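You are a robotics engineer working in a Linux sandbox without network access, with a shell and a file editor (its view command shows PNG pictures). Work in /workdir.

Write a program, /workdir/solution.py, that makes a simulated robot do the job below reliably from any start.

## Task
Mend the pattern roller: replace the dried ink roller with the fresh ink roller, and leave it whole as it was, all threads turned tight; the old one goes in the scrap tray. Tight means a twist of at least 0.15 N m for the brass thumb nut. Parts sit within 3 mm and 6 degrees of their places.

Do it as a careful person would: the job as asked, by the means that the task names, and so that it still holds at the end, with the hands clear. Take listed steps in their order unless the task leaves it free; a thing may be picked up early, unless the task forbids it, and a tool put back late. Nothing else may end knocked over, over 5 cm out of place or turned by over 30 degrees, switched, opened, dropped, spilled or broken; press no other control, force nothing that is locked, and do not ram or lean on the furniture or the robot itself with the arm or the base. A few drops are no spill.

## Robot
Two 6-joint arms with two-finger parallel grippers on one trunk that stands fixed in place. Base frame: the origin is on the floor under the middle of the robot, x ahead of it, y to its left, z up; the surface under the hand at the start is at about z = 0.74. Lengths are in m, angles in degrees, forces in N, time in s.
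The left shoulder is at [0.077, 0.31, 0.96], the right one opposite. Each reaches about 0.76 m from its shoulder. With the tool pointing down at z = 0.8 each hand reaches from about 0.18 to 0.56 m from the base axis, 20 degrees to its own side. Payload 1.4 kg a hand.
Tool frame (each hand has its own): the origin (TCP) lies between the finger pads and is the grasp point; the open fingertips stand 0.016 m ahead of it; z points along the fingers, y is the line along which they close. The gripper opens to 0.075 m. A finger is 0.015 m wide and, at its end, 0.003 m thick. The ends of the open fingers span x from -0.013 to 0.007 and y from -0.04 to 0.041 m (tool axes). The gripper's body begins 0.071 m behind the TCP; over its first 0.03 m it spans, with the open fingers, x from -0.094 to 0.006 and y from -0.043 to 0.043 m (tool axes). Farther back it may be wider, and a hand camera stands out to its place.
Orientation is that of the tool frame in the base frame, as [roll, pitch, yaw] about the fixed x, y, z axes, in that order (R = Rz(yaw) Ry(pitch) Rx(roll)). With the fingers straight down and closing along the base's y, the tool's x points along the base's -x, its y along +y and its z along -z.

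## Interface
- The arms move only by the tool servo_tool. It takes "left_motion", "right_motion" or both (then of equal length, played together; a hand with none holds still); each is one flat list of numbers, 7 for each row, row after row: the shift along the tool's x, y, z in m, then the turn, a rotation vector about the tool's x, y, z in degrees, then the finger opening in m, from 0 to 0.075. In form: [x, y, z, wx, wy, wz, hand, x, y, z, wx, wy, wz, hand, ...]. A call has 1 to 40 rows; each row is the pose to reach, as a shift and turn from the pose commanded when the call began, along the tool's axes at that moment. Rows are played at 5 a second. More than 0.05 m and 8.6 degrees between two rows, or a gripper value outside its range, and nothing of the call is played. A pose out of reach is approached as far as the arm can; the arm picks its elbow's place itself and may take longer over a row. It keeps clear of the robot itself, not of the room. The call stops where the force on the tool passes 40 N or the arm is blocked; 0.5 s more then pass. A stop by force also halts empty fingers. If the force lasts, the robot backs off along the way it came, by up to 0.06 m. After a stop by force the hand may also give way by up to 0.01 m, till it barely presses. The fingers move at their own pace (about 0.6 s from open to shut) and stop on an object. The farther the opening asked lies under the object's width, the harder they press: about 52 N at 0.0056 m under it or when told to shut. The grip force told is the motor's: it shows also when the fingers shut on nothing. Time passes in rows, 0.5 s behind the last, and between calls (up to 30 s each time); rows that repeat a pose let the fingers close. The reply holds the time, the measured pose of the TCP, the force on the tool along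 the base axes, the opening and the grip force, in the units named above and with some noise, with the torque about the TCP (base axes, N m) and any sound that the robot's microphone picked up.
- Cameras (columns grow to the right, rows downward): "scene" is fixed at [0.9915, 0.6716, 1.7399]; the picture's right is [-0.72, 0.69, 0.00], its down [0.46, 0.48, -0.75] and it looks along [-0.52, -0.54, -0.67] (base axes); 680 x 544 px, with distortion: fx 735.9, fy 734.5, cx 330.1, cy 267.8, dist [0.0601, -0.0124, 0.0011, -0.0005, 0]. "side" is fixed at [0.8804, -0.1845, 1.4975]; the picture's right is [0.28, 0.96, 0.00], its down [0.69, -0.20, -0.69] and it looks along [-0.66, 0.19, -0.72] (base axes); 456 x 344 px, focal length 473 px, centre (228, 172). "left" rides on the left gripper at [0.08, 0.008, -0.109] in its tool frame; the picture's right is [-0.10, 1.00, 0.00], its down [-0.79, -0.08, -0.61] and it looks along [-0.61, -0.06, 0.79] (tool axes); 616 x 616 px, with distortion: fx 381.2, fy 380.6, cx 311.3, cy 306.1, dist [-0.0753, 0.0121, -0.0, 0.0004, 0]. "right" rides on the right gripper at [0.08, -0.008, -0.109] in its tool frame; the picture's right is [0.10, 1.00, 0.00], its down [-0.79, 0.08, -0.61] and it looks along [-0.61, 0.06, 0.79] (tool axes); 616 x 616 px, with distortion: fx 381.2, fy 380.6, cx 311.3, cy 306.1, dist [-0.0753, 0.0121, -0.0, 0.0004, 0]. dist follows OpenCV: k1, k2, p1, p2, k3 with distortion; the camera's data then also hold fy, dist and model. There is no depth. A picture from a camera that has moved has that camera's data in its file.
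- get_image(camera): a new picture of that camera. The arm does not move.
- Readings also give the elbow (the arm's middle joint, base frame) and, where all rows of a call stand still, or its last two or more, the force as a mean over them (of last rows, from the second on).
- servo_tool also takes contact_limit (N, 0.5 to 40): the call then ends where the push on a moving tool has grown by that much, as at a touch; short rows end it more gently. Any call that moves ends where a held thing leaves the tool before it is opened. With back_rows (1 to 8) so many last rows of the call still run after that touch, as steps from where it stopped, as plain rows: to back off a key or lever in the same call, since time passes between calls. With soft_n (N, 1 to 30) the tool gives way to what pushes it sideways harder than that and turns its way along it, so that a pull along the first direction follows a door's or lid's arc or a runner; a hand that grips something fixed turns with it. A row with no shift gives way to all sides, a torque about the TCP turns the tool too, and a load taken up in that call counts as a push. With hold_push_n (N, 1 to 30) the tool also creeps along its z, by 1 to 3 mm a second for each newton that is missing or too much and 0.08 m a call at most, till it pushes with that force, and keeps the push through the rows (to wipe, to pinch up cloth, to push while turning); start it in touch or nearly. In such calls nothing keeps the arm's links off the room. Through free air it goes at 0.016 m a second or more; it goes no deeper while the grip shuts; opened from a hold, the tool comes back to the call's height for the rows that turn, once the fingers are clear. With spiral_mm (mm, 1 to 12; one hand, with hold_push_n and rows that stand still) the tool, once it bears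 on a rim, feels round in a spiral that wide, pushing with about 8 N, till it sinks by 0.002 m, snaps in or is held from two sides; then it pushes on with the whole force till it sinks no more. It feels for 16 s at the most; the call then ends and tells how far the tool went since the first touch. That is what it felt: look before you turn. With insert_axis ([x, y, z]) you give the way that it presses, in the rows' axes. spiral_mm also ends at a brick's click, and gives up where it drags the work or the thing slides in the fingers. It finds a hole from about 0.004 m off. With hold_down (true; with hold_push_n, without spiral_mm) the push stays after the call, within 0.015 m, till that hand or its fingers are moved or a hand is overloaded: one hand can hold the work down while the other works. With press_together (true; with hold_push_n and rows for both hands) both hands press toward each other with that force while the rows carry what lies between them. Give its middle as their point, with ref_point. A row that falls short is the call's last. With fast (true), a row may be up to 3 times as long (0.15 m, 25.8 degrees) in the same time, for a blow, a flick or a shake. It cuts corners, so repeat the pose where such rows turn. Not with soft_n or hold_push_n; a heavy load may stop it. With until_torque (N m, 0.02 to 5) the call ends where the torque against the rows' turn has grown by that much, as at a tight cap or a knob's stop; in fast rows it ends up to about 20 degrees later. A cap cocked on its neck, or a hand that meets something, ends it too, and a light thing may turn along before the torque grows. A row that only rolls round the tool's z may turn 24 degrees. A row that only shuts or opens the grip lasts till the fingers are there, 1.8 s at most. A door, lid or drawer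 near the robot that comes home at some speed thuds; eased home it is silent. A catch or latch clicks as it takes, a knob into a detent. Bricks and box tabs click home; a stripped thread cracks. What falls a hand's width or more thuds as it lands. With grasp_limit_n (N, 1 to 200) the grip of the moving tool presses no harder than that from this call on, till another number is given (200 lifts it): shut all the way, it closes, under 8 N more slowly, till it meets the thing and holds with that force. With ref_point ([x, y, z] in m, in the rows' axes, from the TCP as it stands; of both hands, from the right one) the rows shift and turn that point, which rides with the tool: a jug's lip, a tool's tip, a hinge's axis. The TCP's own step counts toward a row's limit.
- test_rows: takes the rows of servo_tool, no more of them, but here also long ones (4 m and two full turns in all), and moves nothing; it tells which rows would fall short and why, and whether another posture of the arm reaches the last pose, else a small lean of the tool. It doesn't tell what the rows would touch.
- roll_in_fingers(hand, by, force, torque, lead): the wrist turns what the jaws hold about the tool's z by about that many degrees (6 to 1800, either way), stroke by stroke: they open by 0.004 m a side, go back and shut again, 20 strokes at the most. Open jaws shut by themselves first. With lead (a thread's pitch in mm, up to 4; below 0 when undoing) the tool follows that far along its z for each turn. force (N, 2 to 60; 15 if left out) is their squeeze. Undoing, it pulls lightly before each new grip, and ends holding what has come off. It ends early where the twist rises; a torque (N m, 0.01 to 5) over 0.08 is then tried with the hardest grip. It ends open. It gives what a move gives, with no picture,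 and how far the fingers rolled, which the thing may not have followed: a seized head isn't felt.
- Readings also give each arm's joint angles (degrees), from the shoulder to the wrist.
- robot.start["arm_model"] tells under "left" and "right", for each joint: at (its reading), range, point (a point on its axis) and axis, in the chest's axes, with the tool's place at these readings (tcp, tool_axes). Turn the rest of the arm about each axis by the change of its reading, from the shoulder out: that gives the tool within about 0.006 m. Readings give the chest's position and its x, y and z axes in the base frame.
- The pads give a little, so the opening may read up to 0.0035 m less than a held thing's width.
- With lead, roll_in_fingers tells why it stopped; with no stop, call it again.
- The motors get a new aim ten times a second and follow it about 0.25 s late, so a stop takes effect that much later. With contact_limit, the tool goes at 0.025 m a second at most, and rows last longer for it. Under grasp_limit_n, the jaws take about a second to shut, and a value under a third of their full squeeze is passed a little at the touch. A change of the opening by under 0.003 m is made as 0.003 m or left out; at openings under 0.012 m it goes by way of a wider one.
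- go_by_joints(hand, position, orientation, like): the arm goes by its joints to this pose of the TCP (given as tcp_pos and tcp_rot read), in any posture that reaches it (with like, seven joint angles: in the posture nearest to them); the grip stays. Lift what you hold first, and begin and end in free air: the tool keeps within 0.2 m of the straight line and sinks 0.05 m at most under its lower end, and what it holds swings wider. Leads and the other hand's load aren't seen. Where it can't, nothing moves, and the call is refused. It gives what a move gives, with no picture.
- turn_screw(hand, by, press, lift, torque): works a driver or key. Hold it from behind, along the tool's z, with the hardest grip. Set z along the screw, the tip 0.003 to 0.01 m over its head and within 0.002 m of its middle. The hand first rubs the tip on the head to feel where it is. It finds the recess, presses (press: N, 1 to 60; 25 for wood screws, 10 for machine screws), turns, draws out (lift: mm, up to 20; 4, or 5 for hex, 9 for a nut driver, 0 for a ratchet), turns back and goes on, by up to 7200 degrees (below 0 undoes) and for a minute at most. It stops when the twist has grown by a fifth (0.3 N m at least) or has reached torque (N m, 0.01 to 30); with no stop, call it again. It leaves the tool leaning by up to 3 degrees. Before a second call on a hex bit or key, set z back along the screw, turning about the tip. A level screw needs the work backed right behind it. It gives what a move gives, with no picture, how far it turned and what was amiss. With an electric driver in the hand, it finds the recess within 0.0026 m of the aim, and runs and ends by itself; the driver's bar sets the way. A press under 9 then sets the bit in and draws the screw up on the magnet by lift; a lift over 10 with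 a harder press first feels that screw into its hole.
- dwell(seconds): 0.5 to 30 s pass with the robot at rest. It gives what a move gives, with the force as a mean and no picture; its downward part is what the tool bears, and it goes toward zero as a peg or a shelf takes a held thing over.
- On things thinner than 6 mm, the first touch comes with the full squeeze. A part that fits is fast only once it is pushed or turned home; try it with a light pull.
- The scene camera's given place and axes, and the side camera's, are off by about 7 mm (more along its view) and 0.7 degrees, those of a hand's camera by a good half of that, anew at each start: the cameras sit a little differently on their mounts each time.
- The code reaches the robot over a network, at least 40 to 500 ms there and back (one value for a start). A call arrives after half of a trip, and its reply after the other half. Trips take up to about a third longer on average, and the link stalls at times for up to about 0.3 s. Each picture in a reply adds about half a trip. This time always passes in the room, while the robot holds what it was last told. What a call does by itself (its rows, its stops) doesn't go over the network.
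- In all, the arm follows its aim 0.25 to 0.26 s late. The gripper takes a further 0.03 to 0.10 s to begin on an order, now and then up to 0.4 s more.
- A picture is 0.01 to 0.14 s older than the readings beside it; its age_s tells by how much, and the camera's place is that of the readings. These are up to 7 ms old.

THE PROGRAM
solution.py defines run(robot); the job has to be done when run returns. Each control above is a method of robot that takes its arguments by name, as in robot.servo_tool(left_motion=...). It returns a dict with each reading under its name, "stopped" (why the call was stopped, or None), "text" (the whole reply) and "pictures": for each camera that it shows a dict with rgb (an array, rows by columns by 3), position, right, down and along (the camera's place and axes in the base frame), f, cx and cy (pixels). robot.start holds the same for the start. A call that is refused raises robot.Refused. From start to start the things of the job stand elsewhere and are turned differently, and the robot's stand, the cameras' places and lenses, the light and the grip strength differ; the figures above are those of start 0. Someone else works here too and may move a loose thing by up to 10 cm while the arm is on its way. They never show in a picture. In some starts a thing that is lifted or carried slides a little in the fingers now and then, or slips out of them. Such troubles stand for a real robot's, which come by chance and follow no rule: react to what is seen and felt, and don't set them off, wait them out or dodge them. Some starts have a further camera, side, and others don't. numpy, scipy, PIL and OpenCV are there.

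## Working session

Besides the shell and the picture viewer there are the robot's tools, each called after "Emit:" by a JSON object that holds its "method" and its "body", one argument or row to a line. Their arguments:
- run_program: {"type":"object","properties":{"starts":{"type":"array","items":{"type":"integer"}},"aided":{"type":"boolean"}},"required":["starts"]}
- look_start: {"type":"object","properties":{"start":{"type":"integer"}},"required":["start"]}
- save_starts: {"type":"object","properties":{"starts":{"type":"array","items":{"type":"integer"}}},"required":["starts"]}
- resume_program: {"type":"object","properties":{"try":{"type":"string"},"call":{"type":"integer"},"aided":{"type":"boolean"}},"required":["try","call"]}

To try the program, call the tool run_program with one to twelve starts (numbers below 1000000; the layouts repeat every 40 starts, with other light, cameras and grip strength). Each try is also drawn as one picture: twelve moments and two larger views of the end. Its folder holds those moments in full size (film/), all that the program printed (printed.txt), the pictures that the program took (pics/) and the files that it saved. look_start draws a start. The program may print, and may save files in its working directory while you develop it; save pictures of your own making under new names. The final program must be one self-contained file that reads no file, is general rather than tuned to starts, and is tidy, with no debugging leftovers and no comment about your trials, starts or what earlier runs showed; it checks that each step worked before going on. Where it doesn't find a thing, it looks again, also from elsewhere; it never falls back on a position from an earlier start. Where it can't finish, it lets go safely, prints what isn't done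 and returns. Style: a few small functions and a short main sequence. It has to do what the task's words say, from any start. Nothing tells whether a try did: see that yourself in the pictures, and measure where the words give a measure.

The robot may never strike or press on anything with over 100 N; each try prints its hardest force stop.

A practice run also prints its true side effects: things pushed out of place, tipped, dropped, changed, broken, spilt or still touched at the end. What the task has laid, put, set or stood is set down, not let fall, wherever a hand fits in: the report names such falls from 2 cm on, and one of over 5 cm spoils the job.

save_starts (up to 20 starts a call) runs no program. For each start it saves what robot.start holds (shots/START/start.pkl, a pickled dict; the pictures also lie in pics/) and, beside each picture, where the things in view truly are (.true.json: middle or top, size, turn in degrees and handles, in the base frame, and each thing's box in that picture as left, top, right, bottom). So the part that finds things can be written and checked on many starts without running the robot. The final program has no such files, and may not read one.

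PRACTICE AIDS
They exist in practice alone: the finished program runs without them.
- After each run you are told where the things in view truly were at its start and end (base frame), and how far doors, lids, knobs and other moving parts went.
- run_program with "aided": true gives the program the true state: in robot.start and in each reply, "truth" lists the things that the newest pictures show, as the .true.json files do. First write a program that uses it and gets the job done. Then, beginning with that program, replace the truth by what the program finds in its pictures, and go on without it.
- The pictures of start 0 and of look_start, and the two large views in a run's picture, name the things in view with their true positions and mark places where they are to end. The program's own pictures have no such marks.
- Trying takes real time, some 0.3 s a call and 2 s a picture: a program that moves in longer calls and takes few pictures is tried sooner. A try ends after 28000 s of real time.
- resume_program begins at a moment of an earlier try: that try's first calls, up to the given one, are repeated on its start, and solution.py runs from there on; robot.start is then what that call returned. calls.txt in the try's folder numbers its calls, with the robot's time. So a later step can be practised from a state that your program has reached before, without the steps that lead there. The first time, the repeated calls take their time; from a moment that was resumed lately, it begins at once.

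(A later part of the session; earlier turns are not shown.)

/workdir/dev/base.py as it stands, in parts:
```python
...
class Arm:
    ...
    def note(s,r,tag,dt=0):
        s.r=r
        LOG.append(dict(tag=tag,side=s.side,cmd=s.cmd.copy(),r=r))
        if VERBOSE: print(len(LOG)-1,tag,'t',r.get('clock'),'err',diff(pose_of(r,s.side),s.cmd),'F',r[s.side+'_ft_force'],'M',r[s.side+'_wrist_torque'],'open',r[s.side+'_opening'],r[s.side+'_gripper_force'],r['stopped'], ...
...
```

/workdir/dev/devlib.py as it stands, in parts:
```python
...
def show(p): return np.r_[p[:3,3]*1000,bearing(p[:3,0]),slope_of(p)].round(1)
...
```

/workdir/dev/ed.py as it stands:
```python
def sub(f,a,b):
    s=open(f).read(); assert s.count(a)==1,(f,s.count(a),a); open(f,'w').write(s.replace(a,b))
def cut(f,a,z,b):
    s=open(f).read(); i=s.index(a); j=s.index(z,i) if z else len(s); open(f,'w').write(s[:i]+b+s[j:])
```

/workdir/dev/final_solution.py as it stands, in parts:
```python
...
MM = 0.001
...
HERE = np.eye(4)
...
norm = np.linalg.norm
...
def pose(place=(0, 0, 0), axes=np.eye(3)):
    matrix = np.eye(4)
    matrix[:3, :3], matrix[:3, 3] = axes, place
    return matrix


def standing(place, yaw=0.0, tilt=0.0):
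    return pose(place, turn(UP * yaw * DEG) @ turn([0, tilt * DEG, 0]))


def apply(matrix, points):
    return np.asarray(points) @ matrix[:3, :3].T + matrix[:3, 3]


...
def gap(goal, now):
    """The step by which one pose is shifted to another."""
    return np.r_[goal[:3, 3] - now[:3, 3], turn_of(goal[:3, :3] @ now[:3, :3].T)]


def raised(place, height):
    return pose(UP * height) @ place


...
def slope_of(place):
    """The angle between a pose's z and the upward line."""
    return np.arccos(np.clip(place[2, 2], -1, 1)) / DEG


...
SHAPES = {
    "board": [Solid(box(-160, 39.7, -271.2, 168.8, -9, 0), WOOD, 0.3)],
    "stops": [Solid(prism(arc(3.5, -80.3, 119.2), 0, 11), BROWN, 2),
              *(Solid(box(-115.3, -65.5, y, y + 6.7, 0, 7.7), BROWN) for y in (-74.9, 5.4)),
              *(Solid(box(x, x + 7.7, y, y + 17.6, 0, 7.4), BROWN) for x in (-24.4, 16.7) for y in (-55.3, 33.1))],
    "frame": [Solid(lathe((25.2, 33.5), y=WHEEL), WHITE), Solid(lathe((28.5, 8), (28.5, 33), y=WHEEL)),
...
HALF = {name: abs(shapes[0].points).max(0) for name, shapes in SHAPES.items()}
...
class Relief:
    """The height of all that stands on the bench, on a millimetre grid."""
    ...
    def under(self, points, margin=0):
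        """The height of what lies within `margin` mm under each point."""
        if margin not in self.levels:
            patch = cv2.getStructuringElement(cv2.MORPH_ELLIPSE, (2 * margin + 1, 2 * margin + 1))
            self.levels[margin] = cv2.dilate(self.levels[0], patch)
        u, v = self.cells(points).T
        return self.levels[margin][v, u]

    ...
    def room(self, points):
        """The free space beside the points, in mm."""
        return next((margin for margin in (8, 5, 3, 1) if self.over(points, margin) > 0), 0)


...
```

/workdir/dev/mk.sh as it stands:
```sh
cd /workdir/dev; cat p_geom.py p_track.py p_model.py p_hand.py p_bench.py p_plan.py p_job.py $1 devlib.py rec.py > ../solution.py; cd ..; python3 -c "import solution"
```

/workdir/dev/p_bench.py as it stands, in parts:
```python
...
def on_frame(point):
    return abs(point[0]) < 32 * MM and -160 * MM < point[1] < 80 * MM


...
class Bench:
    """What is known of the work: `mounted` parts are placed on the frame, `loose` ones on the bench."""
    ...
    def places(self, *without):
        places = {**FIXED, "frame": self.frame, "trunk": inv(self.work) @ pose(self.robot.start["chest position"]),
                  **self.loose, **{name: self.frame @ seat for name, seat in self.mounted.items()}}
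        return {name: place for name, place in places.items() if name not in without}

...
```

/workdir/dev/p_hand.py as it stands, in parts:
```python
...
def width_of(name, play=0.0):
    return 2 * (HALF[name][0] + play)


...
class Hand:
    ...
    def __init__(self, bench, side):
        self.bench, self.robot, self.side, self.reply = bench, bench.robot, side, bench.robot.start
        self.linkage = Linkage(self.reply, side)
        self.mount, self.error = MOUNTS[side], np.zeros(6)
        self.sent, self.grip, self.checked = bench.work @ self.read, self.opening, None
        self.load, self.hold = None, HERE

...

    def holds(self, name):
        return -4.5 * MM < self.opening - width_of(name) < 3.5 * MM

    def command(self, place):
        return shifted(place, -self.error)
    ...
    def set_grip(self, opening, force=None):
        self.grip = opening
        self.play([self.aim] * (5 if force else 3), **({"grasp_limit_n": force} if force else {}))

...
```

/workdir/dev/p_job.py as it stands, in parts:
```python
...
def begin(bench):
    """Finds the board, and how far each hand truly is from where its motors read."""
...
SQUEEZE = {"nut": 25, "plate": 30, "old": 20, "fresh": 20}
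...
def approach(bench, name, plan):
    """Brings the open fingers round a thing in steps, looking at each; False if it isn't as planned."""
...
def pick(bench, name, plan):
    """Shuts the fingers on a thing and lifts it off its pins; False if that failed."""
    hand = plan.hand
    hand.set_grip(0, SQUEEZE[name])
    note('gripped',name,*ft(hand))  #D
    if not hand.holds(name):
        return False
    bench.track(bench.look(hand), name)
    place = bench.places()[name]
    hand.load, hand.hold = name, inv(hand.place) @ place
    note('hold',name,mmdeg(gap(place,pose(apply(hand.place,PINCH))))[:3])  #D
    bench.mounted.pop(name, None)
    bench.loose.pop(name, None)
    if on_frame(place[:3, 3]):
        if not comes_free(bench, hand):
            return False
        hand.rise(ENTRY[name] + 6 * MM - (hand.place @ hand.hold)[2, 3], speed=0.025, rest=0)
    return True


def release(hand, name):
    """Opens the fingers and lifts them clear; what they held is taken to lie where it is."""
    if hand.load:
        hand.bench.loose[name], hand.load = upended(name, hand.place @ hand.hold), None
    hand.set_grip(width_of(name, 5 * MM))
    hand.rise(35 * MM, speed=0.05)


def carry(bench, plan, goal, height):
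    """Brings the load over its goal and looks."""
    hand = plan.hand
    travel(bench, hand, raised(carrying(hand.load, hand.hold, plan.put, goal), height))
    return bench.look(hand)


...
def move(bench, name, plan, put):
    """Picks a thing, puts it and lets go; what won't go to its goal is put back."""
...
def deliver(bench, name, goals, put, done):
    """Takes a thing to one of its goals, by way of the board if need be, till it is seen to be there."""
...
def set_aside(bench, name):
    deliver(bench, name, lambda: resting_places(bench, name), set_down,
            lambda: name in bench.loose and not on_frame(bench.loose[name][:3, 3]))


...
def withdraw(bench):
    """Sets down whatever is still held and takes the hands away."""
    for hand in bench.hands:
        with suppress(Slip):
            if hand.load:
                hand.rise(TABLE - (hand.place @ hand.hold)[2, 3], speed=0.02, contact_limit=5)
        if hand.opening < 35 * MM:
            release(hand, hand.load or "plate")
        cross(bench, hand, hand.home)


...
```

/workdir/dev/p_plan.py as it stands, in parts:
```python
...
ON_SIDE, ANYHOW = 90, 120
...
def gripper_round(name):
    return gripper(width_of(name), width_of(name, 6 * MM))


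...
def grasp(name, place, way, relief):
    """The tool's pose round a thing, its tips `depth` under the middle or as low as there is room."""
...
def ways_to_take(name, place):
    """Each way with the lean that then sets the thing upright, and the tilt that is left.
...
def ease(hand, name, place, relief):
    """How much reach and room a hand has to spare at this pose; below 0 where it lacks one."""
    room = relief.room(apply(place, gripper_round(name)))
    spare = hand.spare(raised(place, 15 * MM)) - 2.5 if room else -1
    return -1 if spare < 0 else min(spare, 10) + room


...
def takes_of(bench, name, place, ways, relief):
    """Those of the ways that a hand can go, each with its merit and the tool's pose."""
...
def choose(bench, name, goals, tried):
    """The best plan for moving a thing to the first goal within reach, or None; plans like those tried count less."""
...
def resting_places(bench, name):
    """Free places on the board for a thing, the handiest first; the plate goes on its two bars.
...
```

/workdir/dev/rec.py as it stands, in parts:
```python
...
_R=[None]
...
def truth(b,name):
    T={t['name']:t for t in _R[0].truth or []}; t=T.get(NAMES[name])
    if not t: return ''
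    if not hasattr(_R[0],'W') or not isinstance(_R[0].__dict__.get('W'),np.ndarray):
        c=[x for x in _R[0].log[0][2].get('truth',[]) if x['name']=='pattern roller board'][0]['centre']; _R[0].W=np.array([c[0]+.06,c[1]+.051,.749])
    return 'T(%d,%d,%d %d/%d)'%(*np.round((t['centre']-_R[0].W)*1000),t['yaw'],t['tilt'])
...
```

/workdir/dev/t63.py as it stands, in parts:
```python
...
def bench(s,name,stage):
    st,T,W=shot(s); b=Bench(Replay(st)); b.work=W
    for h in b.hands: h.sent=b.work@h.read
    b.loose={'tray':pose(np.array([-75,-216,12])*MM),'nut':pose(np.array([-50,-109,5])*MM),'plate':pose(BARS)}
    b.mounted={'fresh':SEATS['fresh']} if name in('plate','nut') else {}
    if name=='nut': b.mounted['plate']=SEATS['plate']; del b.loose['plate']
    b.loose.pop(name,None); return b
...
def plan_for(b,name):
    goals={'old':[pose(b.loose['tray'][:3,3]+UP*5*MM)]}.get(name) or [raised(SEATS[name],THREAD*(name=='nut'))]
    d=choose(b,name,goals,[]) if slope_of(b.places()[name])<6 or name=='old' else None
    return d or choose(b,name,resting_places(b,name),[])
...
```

```bash
cd /workdir/dev; cat > t65.py <<'E'
from t63 import *
import collections
name='nut'
for s,x,y,sl in ((14,-28.5,-11.1,180),(0,34.4,.5,180),(0,29.3,5.6,180),(14,-28.5,-11.1,0),(0,29.3,5.6,0),(3,-28.5,-11,0),(38,-28.5,-11,0),(21,-28.5,-11,0),(10,29.3,5.6,0),(10,-25,-100,0),(10,25,-100,0),(0,25,-100,0)):
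    b=bench(s,name,0); p=b.loose[name]=standing(np.array([x,y,5])*MM,0,sl)
    rel=Relief(b.places(name)); C=collections.Counter(); best=-99
    for way in ways_to_take(name,p):
        take,depth=grasp(name,p,way,rel); best=max(best,depth*1000)
        if depth<=1.5*MM: C['depth']+=1; continue
        if not rel.room(apply(take,gripper_round(name))): C['room']+=1; continue
        if max(ease(h,name,take,rel) for h in b.hands)<0: C['reach']+=1; continue
        C['ok']+=1
    print(s,show(p),dict(C),round(best,1),[(h.side,w[:2]) for m,h,w,t in takes_of(b,name,p,ways_to_take(name,p),rel)][:6],plan_for(b,name) is not None,flush=True)
E
python3 t65.py
```

```text
14 [-28.5 -11.1   5.  180.  180. ] {'depth': 96} -28.7 [] False
0 [ 34.4   0.5   5.  180.  180. ] {'depth': 93, 'reach': 3} 3.6 [] False
0 [ 29.3   5.6   5.  180.  180. ] {'depth': 96} -24.3 [] False
14 [-28.5 -11.1   5.    0.    0. ] {'depth': 96} -28.7 [] False
0 [29.3  5.6  5.   0.   0. ] {'depth': 96} -24.3 [] False
3 [-28.5 -11.    5.    0.    0. ] {'depth': 96} -28.7 [] False
38 [-28.5 -11.    5.    0.    0. ] {'depth': 96} -28.7 [] False
21 [-28.5 -11.    5.    0.    0. ] {'depth': 96} -28.7 [] False
10 [29.3  5.6  5.   0.   0. ] {'depth': 96} -24.3 [] False
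10 [ -25. -100.    5.    0.    0.] {'depth': 96} -22.3 [] False
10 [  25. -100.    5.    0.    0.] {'depth': 96} -22.2 [] False
0 [  25. -100.    5.    0.    0.] {'depth': 96} -22.2 [] False
```

```bash
cd /workdir/dev; cat > e8.py <<'E'
from ed import *
sub('p_hand.py','''    def holds(self, name):
''','''    def holds(self, name):
        if self.anyhow:
            return self.opening > 5 * MM
''')
sub('p_hand.py','self.load, self.hold = None, HERE','self.load, self.hold, self.anyhow = None, HERE, False')
sub('p_job.py','''    hand = plan.hand
    hand.set_grip(0, SQUEEZE[name])
''','''    hand = plan.hand
    hand.anyhow = plan.way.askew >= ANYHOW
    hand.set_grip(0, SQUEEZE[name])
''')
sub('p_job.py','''    hand.set_grip(width_of(name, 5 * MM))
''','''    hand.anyhow = False
    hand.set_grip(width_of(name, 5 * MM))
''')
sub('p_job.py','if hand.opening < 35 * MM:','if hand.load or hand.opening < 35 * MM:')
E
python3 e8.py; cat > x_awk.py <<'E'


# ---- development only: drops parts beside the frame and fetches them again
def _drop(bench, name, rng):
    for _ in range(4):
        if name == 'plate':
            goal = standing(np.array([rng.uniform(-64, -30), rng.uniform(-25, 20), 0]) * MM, rng.uniform(-10, 10))
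            goal[2, 3] = 3 * MM + Relief(bench.places(name)).under(apply(goal, SHAPES[name][0].cloud), 3).max() + 12 * MM
        else:
            goal = pose(np.array([rng.choice([-1, -1, -1, 1]) * rng.uniform(17, 24), rng.uniform(-120, 10), 47 + HALF[name][2] / MM]) * MM)
        plan = choose(bench, name, [goal, raised(goal, 10 * MM), raised(goal, 25 * MM)], [])
        if plan and approach(bench, name, plan):
            def let_go(bench, name, plan):
                carry(bench, plan, plan.goal, 0); note('SOUND drop', name, show(plan.hand.place @ plan.hand.hold)); return True
            move(bench, name, plan, let_go)
            note('SOUND landed', name, show(bench.places()[name]), truth(bench, name)); return
def _trial(bench, name, rng, count):
    for k in range(count):
        try:
            _drop(bench, name, rng); n0 = len(_R[0].log); start = bench.places()[name]
            def done():
                p = bench.places()[name]
                return name in bench.loose and slope_of(p) < 6 and not on_frame(p[:3, 3]) and norm(gap(p, start)[:3]) > 12 * MM
            deliver(bench, name, lambda: resting_places(bench, name), set_down, done)
            print(name, show(start), 'fetched in', len(_R[0].log) - n0, 'calls')
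        except Trouble as t:
            print(name, 'FAILED', t, show(bench.places().get(name, HERE))); return
def run(robot):
    rng = np.random.default_rng(int(abs(sum(robot.start['left_tcp_pos'])) * 1e4))
    bench = Bench(robot)
    try:
        begin(bench); set_aside(bench, 'nut'); _trial(bench, 'nut', rng, 3)
        set_aside(bench, 'plate'); _trial(bench, 'plate', rng, 4)
        set_aside(bench, 'old'); _trial(bench, 'old', rng, 2)
    except Trouble as t: print('STOP', t)
    withdraw(bench)
E
sh mk.sh x_awk.py; cat sum.py
```

```text
import sys,glob,re
# short digest of runs: python3 sum.py 015
for d in sorted(glob.glob('/workdir/runs/'+sys.argv[1]+'*')):
    try: N=open(d+'/notes.txt').read().split('\n')
    except Exception: print(d,'no notes'); continue
    print('==',d.split('/')[-1],N[-2][:30],'|',open(d+'/printed.txt').read().strip().replace('\n',' ')[:250])
    out=[];al=0;st=0;bl=0
    for l in N:
        w=l.split()
        if len(w)<3: continue
        k=w[2]
        if k=='align': al+=1
        if k=='BLIND': out.append('BLIND@'+w[0])
        if k=='stroke': st+=1
        elif k in('plan','tight') and st: out.append('%dstrokes'%st); st=0
        if k=='plan': out.append('\n  %s %s %s%s'%(w[0],w[3],w[4][0],re.sub(r'\s+',' ',l[l.index('['):l.index(']')+1])))
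        if k=='lowered': out.append('al%d>z%s'%(al,l[l.index('[')+1:l.index(']')].split()[2])); al=0
        if k in('SLIP','SOUND'): out.append(' '.join(w[2:8])+'@'+w[0])
        if k=='short' and 'as much as was asked' not in l and 'torque grew' not in l: out.append('SHORT@'+w[0]+l[l.index('['):][:90])
        if k=='down' and float(w[-3] if 'T(' in l else w[-1])>3: out.append('high')
        if k=='gripped' and float(w[-2])<20: out.append('EMPTY')
        if k=='spot': out.append('spot:'+w[3])
        if k=='tight': out.append(' '.join(w[2:]))
        if k=='lifted?' and float(l[l.index('[')+1:l.index(']')].split()[1])>3.5: out.append('lift%.0f/%.1f'%tuple(map(float,l[l.index('[')+1:l.index(']')].split()[1:])))
        if k=='load':
            m=[float(x) for x in l[l.index('[')+1:l.index(']')].split()]
            if max(float(w[4]),float(w[5]))>.55 and (max(map(abs,m[:3]))>1 or abs(m[4])>2): out.append('slid(%.1f %.1f %.1f)@%s'%(m[0],m[2],m[4],w[0]))
    print('  '+' '.join(out))
```

Emit:
{"method": "run_program", "body": {
  "starts": [3,0,38,14,10,21],
  "aided": true
}}

```text
start 3: the program ran to its end; ended at 1458 s after 733 calls; force stops 0; side effects: none; picture: runs/031_start3/film.png
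truly, at the start (base frame, m): stamp wheel middle [0.37, 0.095, 0.77], turned -90.0 degrees; fresh ink roller middle [0.253, 0.196, 0.762], turned 151.0 degrees; side plate middle [0.37, 0.049, 0.788], turned -90.0 degrees; brass thumb nut middle [0.37, 0.007, 0.796], turned -90.0 degrees; dried ink roller middle [0.37, 0.051, 0.77], turned -90.0 degrees; roller scrap top [0.295, -0.165, 0.753], turned -90.0 degrees; pattern roller board middle [0.31, 0.0, 0.75], turned -90.0 degrees; roller frame middle [0.37, 0.003, 0.775], turned -90.0 degrees; scrap tray middle [0.295, -0.165, 0.761], turned -90.0 degrees; ink pad middle [0.52, 0.28, 0.748], turned -90.0 degrees; word stamp middle [0.47, -0.23, 0.777], turned -90.0 degrees; craft mat middle [0.52, 0.02, 0.741], turned -90.0 degrees; card offcut middle [0.55, -0.165, 0.741], turned -168.0 degrees; ink pad middle [0.52, 0.42, 0.748], turned -90.0 degrees; word stamp middle [0.47, -0.33, 0.777], turned -90.0 degrees
truly, at the end (base frame, m): stamp wheel middle [0.37, 0.095, 0.77], turned -89.0 degrees; fresh ink roller middle [0.253, 0.196, 0.762], turned 151.0 degrees; side plate middle [0.328, 0.047, 0.756], turned -87.0 degrees; brass thumb nut middle [0.322, -0.059, 0.754], turned -153.0 degrees; dried ink roller middle [0.271, -0.058, 0.762], turned 135.0 degrees; roller scrap top [0.295, -0.165, 0.753], turned -90.0 degrees; chipboard tag middle [0.445, -0.47, 0.8], turned -90.0 degrees; chipboard tag middle [0.467, -0.47, 0.8], turned -90.0 degrees; chipboard tag middle [0.489, -0.47, 0.8], turned -90.0 degrees; tag rack middle [0.48, -0.47, 0.759], turned -90.0 degrees; word stamp middle [0.47, -0.33, 0.777], turned -90.0 degrees; chipboard tag middle [0.515, -0.47, 0.8], turned -90.0 degrees; scrap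 tray middle [0.295, -0.165, 0.761], turned -90.0 degrees; ink pad middle [0.52, 0.42, 0.748], turned -90.0 degrees; ink pad middle [0.52, 0.28, 0.748], turned -90.0 degrees; word stamp middle [0.47, -0.23, 0.777], turned -90.0 degrees
truly, parts that move: tag punch lever turns from 0 (shut) to 26 (open) degrees: -0 at the start, -0 to -0 on the way, -0 at the end
nut [-41.3   6.1   5.8 -84.3   7. ] fetched in 91 calls
nut [-38.8   6.8   5.  -32.1   0. ] fetched in 93 calls
nut [-50.5 -70.4   5.2 -17.1   1.9] fetched in 20 calls
plate [-54.6  -8.7  11.2  -1.4  11.9] fetched in 33 calls
plate FAILED the side plate could not be brought to its place [-42.4  -1.6   7.    3.2  13.9]
old [ 71.6 -23.7   5.8 -48.5  86.9] fetched in 31 calls
old [ -87.5  -35.4   12.7 -141.5    0. ] fetched in 21 calls

start 0: the program ran to its end; ended at 1058 s after 617 calls; force stops 0; side effects: none; picture: runs/031_start0/film.png
truly, at the start (base frame, m): stamp wheel middle [0.47, 0.045, 0.77], turned -90.0 degrees; fresh ink roller middle [0.47, 0.123, 0.762], turned -54.0 degrees; side plate middle [0.47, -0.001, 0.788], turned -90.0 degrees; brass thumb nut middle [0.47, -0.043, 0.796], turned -90.0 degrees; dried ink roller middle [0.47, 0.001, 0.77], turned -90.0 degrees; roller scrap top [0.395, -0.215, 0.753], turned -90.0 degrees; scrap tray middle [0.395, -0.215, 0.761], turned -90.0 degrees; pattern roller board middle [0.41, -0.05, 0.75], turned -90.0 degrees; roller frame middle [0.47, -0.047, 0.775], turned -90.0 degrees; glitter jar middle [0.42, 0.66, 0.768], turned -80.0 degrees; glue bottle middle [0.5, 0.65, 0.8], turned -110.0 degrees; word stamp middle [0.57, -0.28, 0.777], turned -90.0 degrees; note card middle [0.567, 0.52, 0.741], turned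 -90.0 degrees; word stamp middle [0.57, -0.38, 0.777], turned -90.0 degrees; ink pad middle [0.62, 0.37, 0.748], turned -90.0 degrees; craft mat middle [0.62, -0.03, 0.741], turned -90.0 degrees
truly, at the end (base frame, m): stamp wheel middle [0.47, 0.045, 0.77], turned -90.0 degrees; fresh ink roller middle [0.47, 0.123, 0.762], turned -54.0 degrees; side plate middle [0.431, 0.013, 0.756], turned -81.0 degrees; brass thumb nut middle [0.494, -0.074, 0.754], turned -175.0 degrees; dried ink roller middle [0.416, -0.106, 0.762], turned -45.0 degrees; roller scrap top [0.395, -0.215, 0.753], turned -90.0 degrees; scrap tray middle [0.395, -0.215, 0.761], turned -90.0 degrees; chipboard tag middle [0.544, -0.52, 0.8], turned -90.0 degrees; word stamp middle [0.57, -0.38, 0.777], turned -90.0 degrees; chipboard tag middle [0.566, -0.52, 0.8], turned -90.0 degrees; word stamp middle [0.57, -0.28, 0.777], turned -90.0 degrees; chipboard tag middle [0.588, -0.52, 0.8], turned -90.0 degrees; tag rack middle [0.58, -0.52, 0.759], turned -90.0 degrees; ink pad middle [0.62, 0.37, 0.748], turned -90.0 degrees; chipboard tag middle [0.615, -0.52, 0.8], turned -90.0 degrees; pattern roller board middle [0.41, -0.05, 0.75], turned -90.0 degrees
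truly, parts that move: tag punch lever turns from 0 (shut) to 26 (open) degrees: -0 at the start, -0 to -0 on the way, -0 at the end; eyelet press handle turns from 0 (shut) to 60 (open) degrees: -0 at the start, -0 to -0 on the way, -0 at the end
nut [-38.3 -77.7   5.  100.    0. ] fetched in 87 calls
nut FAILED the thumb nut is nowhere to be seen [0. 0. 0. 0. 0.]
plate [-55.1 -15.5   6.9   3.9  17.2] fetched in 21 calls
plate [-56.9 -20.2   4.7  -0.1   0. ] fetched in 28 calls
plate FAILED the side plate could not be brought to its place [-39.8  14.    7.    9.6   5.6]
old [59.5  0.1  3.7 89.2  0. ] fetched in 23 calls
old [29.   6.4 16.1  4.6 20.9] fetched in 30 calls

start 38: the program ran to its end; ended at 1233 s after 622 calls; force stops 0; side effects: none; picture: runs/031_start38/film.png
truly, at the start (base frame, m): stamp wheel middle [0.42, -0.005, 0.77], turned -90.0 degrees; fresh ink roller middle [0.393, 0.072, 0.762], turned 165.0 degrees; side plate middle [0.42, -0.051, 0.788], turned -90.0 degrees; brass thumb nut middle [0.42, -0.093, 0.796], turned -90.0 degrees; dried ink roller middle [0.42, -0.049, 0.77], turned -90.0 degrees; roller scrap top [0.345, -0.265, 0.753], turned -90.0 degrees; scrap tray middle [0.345, -0.265, 0.761], turned -90.0 degrees; roller frame middle [0.42, -0.097, 0.775], turned -90.0 degrees; pattern roller board middle [0.36, -0.1, 0.75], turned -90.0 degrees; word stamp middle [0.52, -0.33, 0.777], turned -90.0 degrees; craft mat middle [0.57, -0.08, 0.741], turned -90.0 degrees; card offcut middle [0.6, -0.265, 0.741], turned -168.0 degrees; word stamp middle [0.52, -0.43, 0.777], turned -90.0 degrees; ink pad middle [0.57, 0.18, 0.748], turned -90.0 degrees; marker middle [0.625, -0.38, 0.747], turned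 -96.0 degrees; chipboard tag middle [0.494, -0.57, 0.8], turned -90.0 degrees
truly, at the end (base frame, m): stamp wheel middle [0.42, -0.004, 0.77], turned -89.0 degrees; fresh ink roller middle [0.393, 0.072, 0.762], turned 165.0 degrees; side plate middle [0.368, -0.05, 0.759], turned -92.0 degrees; brass thumb nut middle [0.354, -0.022, 0.754], turned -174.0 degrees; dried ink roller middle [0.377, -0.171, 0.762], turned 135.0 degrees; roller scrap top [0.345, -0.265, 0.753], turned -90.0 degrees; scrap tray middle [0.345, -0.265, 0.761], turned -90.0 degrees; word stamp middle [0.52, -0.43, 0.777], turned -90.0 degrees; chipboard tag middle [0.494, -0.57, 0.8], turned -90.0 degrees; word stamp middle [0.52, -0.33, 0.777], turned -90.0 degrees; chipboard tag middle [0.516, -0.57, 0.8], turned -90.0 degrees; chipboard tag middle [0.538, -0.57, 0.8], turned -90.0 degrees; pattern roller board middle [0.36, -0.1, 0.75], turned -90.0 degrees; tag rack middle [0.53, -0.57, 0.759], turned -90.0 degrees; chipboard tag middle [0.565, -0.57, 0.8], turned -90.0 degrees; roller frame middle [0.421, -0.096, 0.775], turned -89.0 degrees
truly, parts that move: tag punch lever turns from 0 (shut) to 26 (open) degrees: -0 at the start, -0 to -0 on the way, -0 at the end; eyelet press ram slides from 0 (shut) to 48 (open) mm: -0 at the start, -0 to -0 on the way, -0 at the end
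nut FAILED the thumb nut could not be brought to its place [  0.5  25.4  47.  -90.6 180. ]
plate FAILED the side plate is nowhere to be seen [0. 0. 0. 0. 0.]
old [-16.9 -16.5  18.5   1.5  82.6] fetched in 132 calls
old [ -27.3  -95.5   14.5 -172.6   90. ] fetched in 38 calls

start 14: the program ran to its end; ended at 806 s after 496 calls; force stops 0; side effects: none; picture: runs/031_start14/film.png
truly, at the start (base frame, m): stamp wheel middle [0.47, 0.145, 0.77], turned -90.0 degrees; fresh ink roller middle [0.419, 0.243, 0.762], turned 178.0 degrees; side plate middle [0.47, 0.099, 0.788], turned -90.0 degrees; brass thumb nut middle [0.47, 0.057, 0.796], turned -90.0 degrees; dried ink roller middle [0.47, 0.101, 0.77], turned -90.0 degrees; roller scrap top [0.395, -0.115, 0.753], turned -90.0 degrees; scrap tray middle [0.395, -0.115, 0.761], turned -90.0 degrees; pattern roller board middle [0.41, 0.05, 0.75], turned -90.0 degrees; roller frame middle [0.47, 0.053, 0.775], turned -90.0 degrees; ink pad middle [0.62, 0.33, 0.748], turned -90.0 degrees; word stamp middle [0.57, -0.18, 0.777], turned -90.0 degrees; craft mat middle [0.62, 0.07, 0.741], turned -90.0 degrees; word stamp middle [0.57, -0.28, 0.777], turned -90.0 degrees; ink pad middle [0.62, 0.47, 0.748], turned -90.0 degrees
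truly, at the end (base frame, m): stamp wheel middle [0.47, 0.144, 0.77], turned -90.0 degrees; fresh ink roller middle [0.419, 0.243, 0.762], turned 178.0 degrees; side plate middle [0.381, 0.069, 0.76], turned -90.0 degrees; brass thumb nut middle [0.442, 0.097, 0.754], turned 121.0 degrees; dried ink roller middle [0.47, 0.101, 0.77], turned -89.0 degrees; roller scrap top [0.395, -0.115, 0.753], turned -90.0 degrees; chipboard tag middle [0.544, -0.42, 0.8], turned -90.0 degrees; chipboard tag middle [0.566, -0.42, 0.8], turned -90.0 degrees; scrap tray middle [0.395, -0.115, 0.761], turned -90.0 degrees; tag rack middle [0.58, -0.42, 0.759], turned -90.0 degrees; word stamp middle [0.57, -0.28, 0.777], turned -90.0 degrees; ink pad middle [0.62, 0.33, 0.748], turned -90.0 degrees; ink pad middle [0.62, 0.47, 0.748], turned -90.0 degrees; word stamp middle [0.57, -0.18, 0.777], turned -90.0 degrees; pattern roller board middle [0.41, 0.05, 0.75], turned -90.0 degrees
truly, parts that move: tag punch lever turns from 0 (shut) to 26 (open) degrees: -0 at the start, -0 to -0 on the way, -0 at the end
nut FAILED the thumb nut could not be brought to its place [ -29.    -5.8   11.5 -101.    57.9]
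plate [-47.5  -1.    6.9   1.8   6. ] fetched in 27 calls
plate [-63.   11.9  10.9   8.9  18.1] fetched in 25 calls
plate [-49.7 -26.3  10.9   1.9   3.1] fetched in 43 calls
plate [-48.7   0.8   8.6  -5.   18.5] fetched in 26 calls
STOP the dried roller could not be brought to its place

start 10: the program ran to its end; ended at 1592 s after 673 calls; force stops 0; side effects: none; picture: runs/031_start10/film.png
truly, at the start (base frame, m): stamp wheel middle [0.42, 0.045, 0.77], turned -90.0 degrees; fresh ink roller middle [0.294, 0.124, 0.762], turned 66.0 degrees; side plate middle [0.42, -0.001, 0.788], turned -90.0 degrees; brass thumb nut middle [0.42, -0.043, 0.796], turned -90.0 degrees; dried ink roller middle [0.42, 0.001, 0.77], turned -90.0 degrees; roller scrap top [0.345, -0.215, 0.753], turned -90.0 degrees; scrap tray middle [0.345, -0.215, 0.761], turned -90.0 degrees; word stamp middle [0.52, -0.28, 0.777], turned -90.0 degrees; roller frame middle [0.42, -0.047, 0.775], turned -90.0 degrees; pattern roller board middle [0.36, -0.05, 0.75], turned -90.0 degrees; word stamp middle [0.52, -0.38, 0.777], turned -90.0 degrees; card offcut middle [0.6, -0.215, 0.741], turned -168.0 degrees; ink pad middle [0.57, 0.23, 0.748], turned -90.0 degrees; craft mat middle [0.57, -0.03, 0.741], turned -90.0 degrees; marker middle [0.625, -0.33, 0.747], turned -96.0 degrees; chipboard tag middle [0.516, -0.52, 0.8], turned -90.0 degrees
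truly, at the end (base frame, m): stamp wheel middle [0.42, 0.045, 0.77], turned -89.0 degrees; fresh ink roller middle [0.294, 0.124, 0.762], turned 66.0 degrees; side plate middle [0.376, 0.007, 0.763], turned -96.0 degrees; brass thumb nut middle [0.397, -0.084, 0.754], turned 111.0 degrees; dried ink roller middle [0.448, -0.011, 0.766], turned -77.0 degrees; roller scrap top [0.345, -0.215, 0.753], turned -90.0 degrees; scrap tray middle [0.345, -0.215, 0.761], turned -90.0 degrees; word stamp middle [0.52, -0.38, 0.777], turned -90.0 degrees; word stamp middle [0.52, -0.28, 0.777], turned -90.0 degrees; tag rack middle [0.53, -0.52, 0.759], turned -90.0 degrees; note card middle [0.517, 0.52, 0.741], turned -90.0 degrees; ink pad middle [0.57, 0.37, 0.748], turned -90.0 degrees; ink pad middle [0.57, 0.23, 0.748], turned -90.0 degrees; pattern roller board middle [0.36, -0.05, 0.75], turned -90.0 degrees; roller frame middle [0.421, -0.046, 0.775], turned -90.0 degrees; note card middle [0.605, 0.52, 0.741], turned -90.0 degrees
truly, parts that move: eyelet press ram slides from 0 (shut) to 48 (open) mm: -0 at the start, -0 to -0 on the way, -0 at the end; tag punch lever turns from 0 (shut) to 26 (open) degrees: -0 at the start, -0 to -0 on the way, -0 at the end; eyelet press handle turns from 0 (shut) to 60 (open) degrees: -0 at the start, -0 to -0 on the way, -0 at the end
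The thumb nut slipped out of the fingers.
nut FAILED the thumb nut could not be brought to its place [ -21.4  -86.7    0.9 -156.1    5.1]
plate FAILED the side plate could not be brought to its place [-38.    0.1  -3.2  -6.2  17.3]
old [-72.2 -91.6  12.7 -22.2   0. ] fetched in 6 calls
old FAILED the dried roller is nowhere to be seen [0. 0. 0. 0. 0.]

start 21: the program ran to its end; ended at 1625 s after 919 calls; force stops 0; side effects: none; picture: runs/031_start21/film.png
truly, at the start (base frame, m): stamp wheel middle [0.52, 0.095, 0.77], turned -90.0 degrees; fresh ink roller middle [0.446, -0.058, 0.762], turned -150.0 degrees; side plate middle [0.52, 0.049, 0.788], turned -90.0 degrees; brass thumb nut middle [0.52, 0.007, 0.796], turned -90.0 degrees; dried ink roller middle [0.52, 0.051, 0.77], turned -90.0 degrees; roller scrap top [0.445, -0.165, 0.753], turned -90.0 degrees; scrap tray middle [0.445, -0.165, 0.761], turned -90.0 degrees; pattern roller board middle [0.46, 0.0, 0.75], turned -90.0 degrees; roller frame middle [0.52, 0.003, 0.775], turned -90.0 degrees; word stamp middle [0.62, -0.23, 0.777], turned -90.0 degrees; word stamp middle [0.62, -0.33, 0.777], turned -90.0 degrees; craft mat middle [0.67, 0.02, 0.741], turned -90.0 degrees; ink pad middle [0.67, 0.28, 0.748], turned -90.0 degrees
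truly, at the end (base frame, m): stamp wheel middle [0.521, 0.094, 0.77], turned -90.0 degrees; fresh ink roller middle [0.447, -0.058, 0.762], turned -150.0 degrees; side plate middle [0.434, 0.033, 0.76], turned -90.0 degrees; brass thumb nut middle [0.46, 0.11, 0.754], turned -144.0 degrees; dried ink roller middle [0.408, -0.101, 0.762], turned 94.0 degrees; roller scrap top [0.445, -0.165, 0.753], turned -90.0 degrees; scrap tray middle [0.445, -0.165, 0.761], turned -90.0 degrees; chipboard tag middle [0.594, -0.47, 0.8], turned -90.0 degrees; chipboard tag middle [0.616, -0.47, 0.8], turned -90.0 degrees; word stamp middle [0.62, -0.33, 0.777], turned -90.0 degrees; chipboard tag middle [0.638, -0.47, 0.8], turned -90.0 degrees; tag rack middle [0.63, -0.47, 0.759], turned -90.0 degrees
truly, parts that move: eyelet press handle turns from 0 (shut) to 60 (open) degrees: -0 at the start, -0 to -0 on the way, -0 at the end; tag punch lever turns from 0 (shut) to 26 (open) degrees: -0 at the start, -0 to -0 on the way, -0 at the end
nut [-43.4   9.1   5.  -47.1   0. ] fetched in 77 calls
The thumb nut slipped out of the fingers.
The thumb nut slipped out of the fingers.
The thumb nut slipped out of the fingers.
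The thumb nut slipped out of the fingers.
nut FAILED the thumb nut could not be brought to its place [-61.2  58.8   5.   66.5   0. ]
plate [-48.3   3.6   8.4   0.6   5.9] fetched in 25 calls
plate [-40.9 -21.8  10.1   7.5  18.1] fetched in 26 calls
plate [-59.3   3.8   9.8   5.5   7.5] fetched in 22 calls
plate [-51.3   9.2   9.4   3.2   6.1] fetched in 22 calls
old [ 60.4 -80.8   5.5  -0.6  90. ] fetched in 24 calls
old [-49.9 -29.5  14.5 124.7  90. ] fetched in 48 calls
```

```bash
cd /workdir/runs; for s in 3 0 38 14 10 21; do echo "== $s"; grep -n "SOUND landed" 031_start$s/notes.txt | cut -d: -f2- | sed 's/SOUND landed//; s/  */ /g' ; done; echo; sed -n '/landed plate \[-42/,$p' 031_start3/notes.txt | grep -v " look \| load \|reg" | head -14 | cut -c1-170
```

```text
== 3
156 335s nut [-41.3 6.1 5.8 -84.3 7. ] T(-40,5,5 70/180)
275 555s nut [-38.8 6.8 5. -32.1 0. ] T(-38,7,5 -64/180)
388 780s nut [-50.5 -70.4 5.2 -17.1 1.9] T(-50,-71,5 -153/0)
461 914s plate [-54.6 -8.7 11.2 -1.4 11.9] T(-55,-14,8 -92/17)
526 1059s plate [-42.3 -1.5 5.8 3.3 9.1] T(-42,-4,7 -87/14)
660 1303s old [ 71.6 -23.7 5.8 -48.5 86.9] T(70,-24,9 44/90)
709 1409s old [ -87.5 -35.4 12.7 -141.5 0. ] T(-87,-35,13 136/0)
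== 0
164 307s nut [-38.3 -77.7 5. 100. 0. ] T(-38,-78,5 126/180)
344 627s plate [-55.1 -15.5 6.9 3.9 17.2] T(-55,-17,8 -86/20)
384 682s plate [-56.9 -20.2 4.7 -0.1 0. ] T(-57,-21,8 -90/20)
434 773s plate [-39.8 14. 6.6 9.6 5.2] T(-39,12,7 -81/5)
533 899s old [59.5 0.1 3.7 89.2 0. ] T(57,0,7 -39/180)
584 998s old [29. 6.4 16.1 4.6 20.9] T(28,7,17 -40/158)
== 38
152 299s nut [ 39.2 -94.2 12. -7.4 86.4] T(44,-96,4 59/126)
420 816s old [-16.9 -16.5 18.5 1.5 82.6] T(-17,-16,22 -93/76)
581 1163s old [ -27.3 -95.5 14.5 -172.6 90. ] T(-27,-95,14 -82/90)
== 14
166 313s nut [ -28.8 -5.9 11.4 -105.6 57.3] T(-29,-6,5 121/0)
278 462s plate [-47.5 -1. 6.9 1.8 6. ] T(-47,-3,10 -88/28)
320 538s plate [-63. 11.9 10.9 8.9 18.1] T(-62,8,10 -81/27)
360 597s plate [-49.7 -26.3 10.9 1.9 3.1] T(-50,-24,11 -88/9)
422 704s plate [-48.7 0.8 8.6 -5. 18.5] T(-49,-2,9 -95/24)
== 10
161 330s nut [-23.7 -86. 5. -19.5 0. ] T(-23,-85,5 111/0)
339 746s plate [-38.6 1.3 -1.3 -6.5 17.8] T(-45,6,15 -97/54)
613 1423s old [-72.2 -91.6 12.7 -22.2 0. ] T(-72,-91,13 -91/180)
== 21
183 339s nut [-43.4 9.1 5. -47.1 0. ] T(-42,9,5 68/180)
277 495s nut [-61.3 56.1 5. 82.4 0. ] T(-61,56,5 -145/0)
610 1053s plate [-48.3 3.6 8.4 0.6 5.9] T(-47,1,9 -89/5)
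658 1144s plate [-40.9 -21.8 10.1 7.5 18.1] T(-39,-23,7 -83/16)
704 1230s plate [-59.3 3.8 9.8 5.5 7.5] T(-59,1,10 -85/8)
746 1302s plate [-51.3 9.2 9.4 3.2 6.1] T(-50,4,9 -87/7)
822 1439s old [ 60.4 -80.8 5.5 -0.6 90. ] T(57,-82,8 -90/88)
868 1532s old [-49.9 -29.5 14.5 124.7 90. ] T(-49,-29,15 -145/90)

526 1059s SOUND landed plate [-42.3  -1.5   5.8   3.3   9.1] T(-42,-4,7 -87/14)
527 1059s    fit 3 0.70 395
527 1059s    track fresh 0.96 [-118.2  145.5   12.7   39.4    0. ] T(-117,145,13 151/0)
527 1059s    track tray 1.00 [ -76.3 -218.3   12.    90.     0. ] T(-75,-216,12 -90/0)
529 1062s    fit 1.14 0.85 609
529 1062s    spot plate 1.00 [-42.2  -1.5   5.9   3.3   9.3] T(-42,-4,7 -87/14)
530 1062s    fit 3 0.67 375
530 1062s    track fresh 0.95 [-118.1  145.4   12.7   46.1    0. ] T(-117,145,13 151/0)
530 1062s    track tray 1.00 [ -76.2 -218.3   12.    90.     0. ] T(-75,-216,12 -90/0)
532 1066s    fit 1.00 0.85 603
532 1066s    spot plate 1.00 [-42.   -1.5   6.    3.3  13.8] T(-42,-4,7 -87/14)
533 1066s    fit 3 0.66 371
533 1066s    track fresh 0.95 [-118.2  145.4   12.7   29.     0. ] T(-117,145,13 151/0)
533 1066s    track tray 1.00 [ -76.3 -218.4   12.    90.     0. ] T(-75,-216,12 -90/0)
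```

```bash
cd /workdir/dev; python3 sum.py 031_start38 | head -24 | cut -c1-200; python3 sum.py 031_start21 | sed -n 8,26p | cut -c1-200
```

```text
== 031_start38 622 1233s real time 1962.68 | nut FAILED the thumb nut could not be brought to its place [  0.5  25.4  47.  -90.6 180. ] plate FAILED the side plate is nowhere to be seen [0. 0. 0. 0. 0
  spot:fresh spot:tray spot:tray 14strokes 
  111 nut r[-10. 15. 3.6 0. 15. 0. 0. ] lift6/0.1 
  135 nut r[-10. 15. 3.6 0. 15. 0. 0. ] SOUND drop nut [ 20.1 -68.5@147 spot:nut SOUND landed nut [ 39.2 -94.2@152 
  153 nut r[-7.35 15. 7. 0. 15. 90. 0. ] 
  157 nut r[ 1.6 29. 7. 0. -28. 49.19 0. ] SHORT@166['stopped in row 1 (right hand): the held thing left the tool; the commanded pose is now t EMPTY spot:nut 
  173 nut r[ -5.27 -15. 7. 0. 36. 47.55 0. ] 
  181 nut r[ 3.94 0. 7. 0. 36. 49.28 0. ] SHORT@182['row 2 (row 2: joint 4 at its end (1 is at the shoulder); short by 0.022 m and 0.0 degree 
  192 nut r[ 0.04 15. 7. 0. 36. 41.16 0. ] spot:nut 
  200 nut r[ -4.6 22. 7. 0. -28. 30.75 0. ] spot:nut 
  206 nut r[-16.23 0. 7. 0. 0. 90. 0. ] spot:nut 
  212 nut r[-12.84 15. 7. 0. 15. 90. 0. ] spot:nut 
  218 nut r[-11.41 22. 7. 0. 22. 90. 0. ] 
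  222 nut r[ -6.89 -15. 7. 0. 36. 39. 0. ] SHORT@236['row 3 (row 3: joint 4 at its end (1 is at the shoulder); short by 0.019 m and 0.0 degree 
  245 nut l[-10. 29. 3.6 0. 29. 0. 0. ] 
  270 nut l[ 60. -42. 3.6 0. 43. 90. 0. ] spot:nut spot:nut spot:nut 
  295 nut r[56.19 15. 7. 0. 15. 90. 0. ] 
  299 plate r[90. 15. 5.5 -2. 15. 0. 0. ] lift5/-0.1 
  325 plate r[90. 15. 5.5 -2. 15. 0. 0. ] SOUND drop plate [-30.9 1.5 53.7@339 
  372 old r[90. 29. 5. 0. 29. 0. 0.] lift6/0.1 
  399 old r[-10. 15. 5. 0. 15. 0. 0.] BLIND@403 BLIND@405 BLIND@407 BLIND@411 slid(0.8 -1.6 -1.4)@415 BLIND@415 SOUND drop old [-21.4 -21.3 61.@415 BLIND@418 spot:old SOUND landed old [-16.9 -16.5 18.
  421 old l[-90. 22. 5. 0. 22. 120. 0.] 
  426 old l[-90. 29. 5. 0. 29. 120. 0.] 
  435 old r[ 90. 22. 5. 0. 22. 120. 0.] spot:old spot:old 
  240 nut l[ 62.06 -15. 7. 0. 36. 39. 0. ] slid(0.1 1.0 -3.7)@255 
  260 nut l[-10. 15. 3.6 0. 15. 0. 0. ] SHORT@272['stopped in row 6 (left hand): the held thing left the tool; the commanded pose is now th SLIP nut T(-61,56,5 -145/0)@272 spot:nut SOUND landed nut [-
  278 nut l[-10. 15. 3.6 0. 15. 0. 0. ] 
  298 nut l[-50. 15. 3.6 0. 15. 0. 0. ] 
  316 nut l[50. 15. 3.6 0. 15. 0. 0. ] 
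  335 nut l[-90. 15. 3.6 0. 15. 0. 0. ] 
  356 nut l[-10. 22. 3.6 0. 22. 0. 0. ] 
  375 nut l[30. 22. 3.6 0. 22. 0. 0. ] 
  392 nut l[-50. 22. 3.6 0. 22. 0. 0. ] SHORT@404['stopped in row 6 (left hand): the held thing left the tool; the commanded pose is now th SLIP nut T(-60,59,5 -154/0)@404 
  408 nut l[-90. 22. 3.6 0. 22. 0. 0. ] 
  428 nut l[70. 22. 3.6 0. 22. 0. 0. ] 
  446 nut l[-10. 29. 3.6 0. 29. 0. 0. ] 
  465 nut r[10. 29. 3.6 0. 29. 0. 0. ] high 
  486 nut l[30. 29. 3.6 0. 29. 0. 0. ] 
  507 nut l[-50. 29. 3.6 0. 29. 0. 0. ] 
  528 nut l[-10. 15. 3.6 0. 15. 0. 0. ] SHORT@542['stopped in row 1 (left hand): the held thing left the tool; the commanded pose is now th SLIP nut T(-55,57,5 -146/0)@542 spot:nut 
  549 nut l[-10. 36. 3.6 0. 36. 0. 0. ] SHORT@560['stopped in row 5 (left hand): the held thing left the tool; the commanded pose is now th SLIP nut T(-60,59,5 -144/0)@560 spot:nut 
  566 plate l[-90. 22. 5.5 -2. 22. 0. 0. ] lift5/0.1 
  590 plate l[-90. 15. 5.5 -2. 15. 0. 0. ] slid(1.5 0.8 0.6)@604 SOUND drop plate [-48.1 3.8 48.8@604 spot:plate SOUND landed plate [-48.3 3.6 8.4@610 
```

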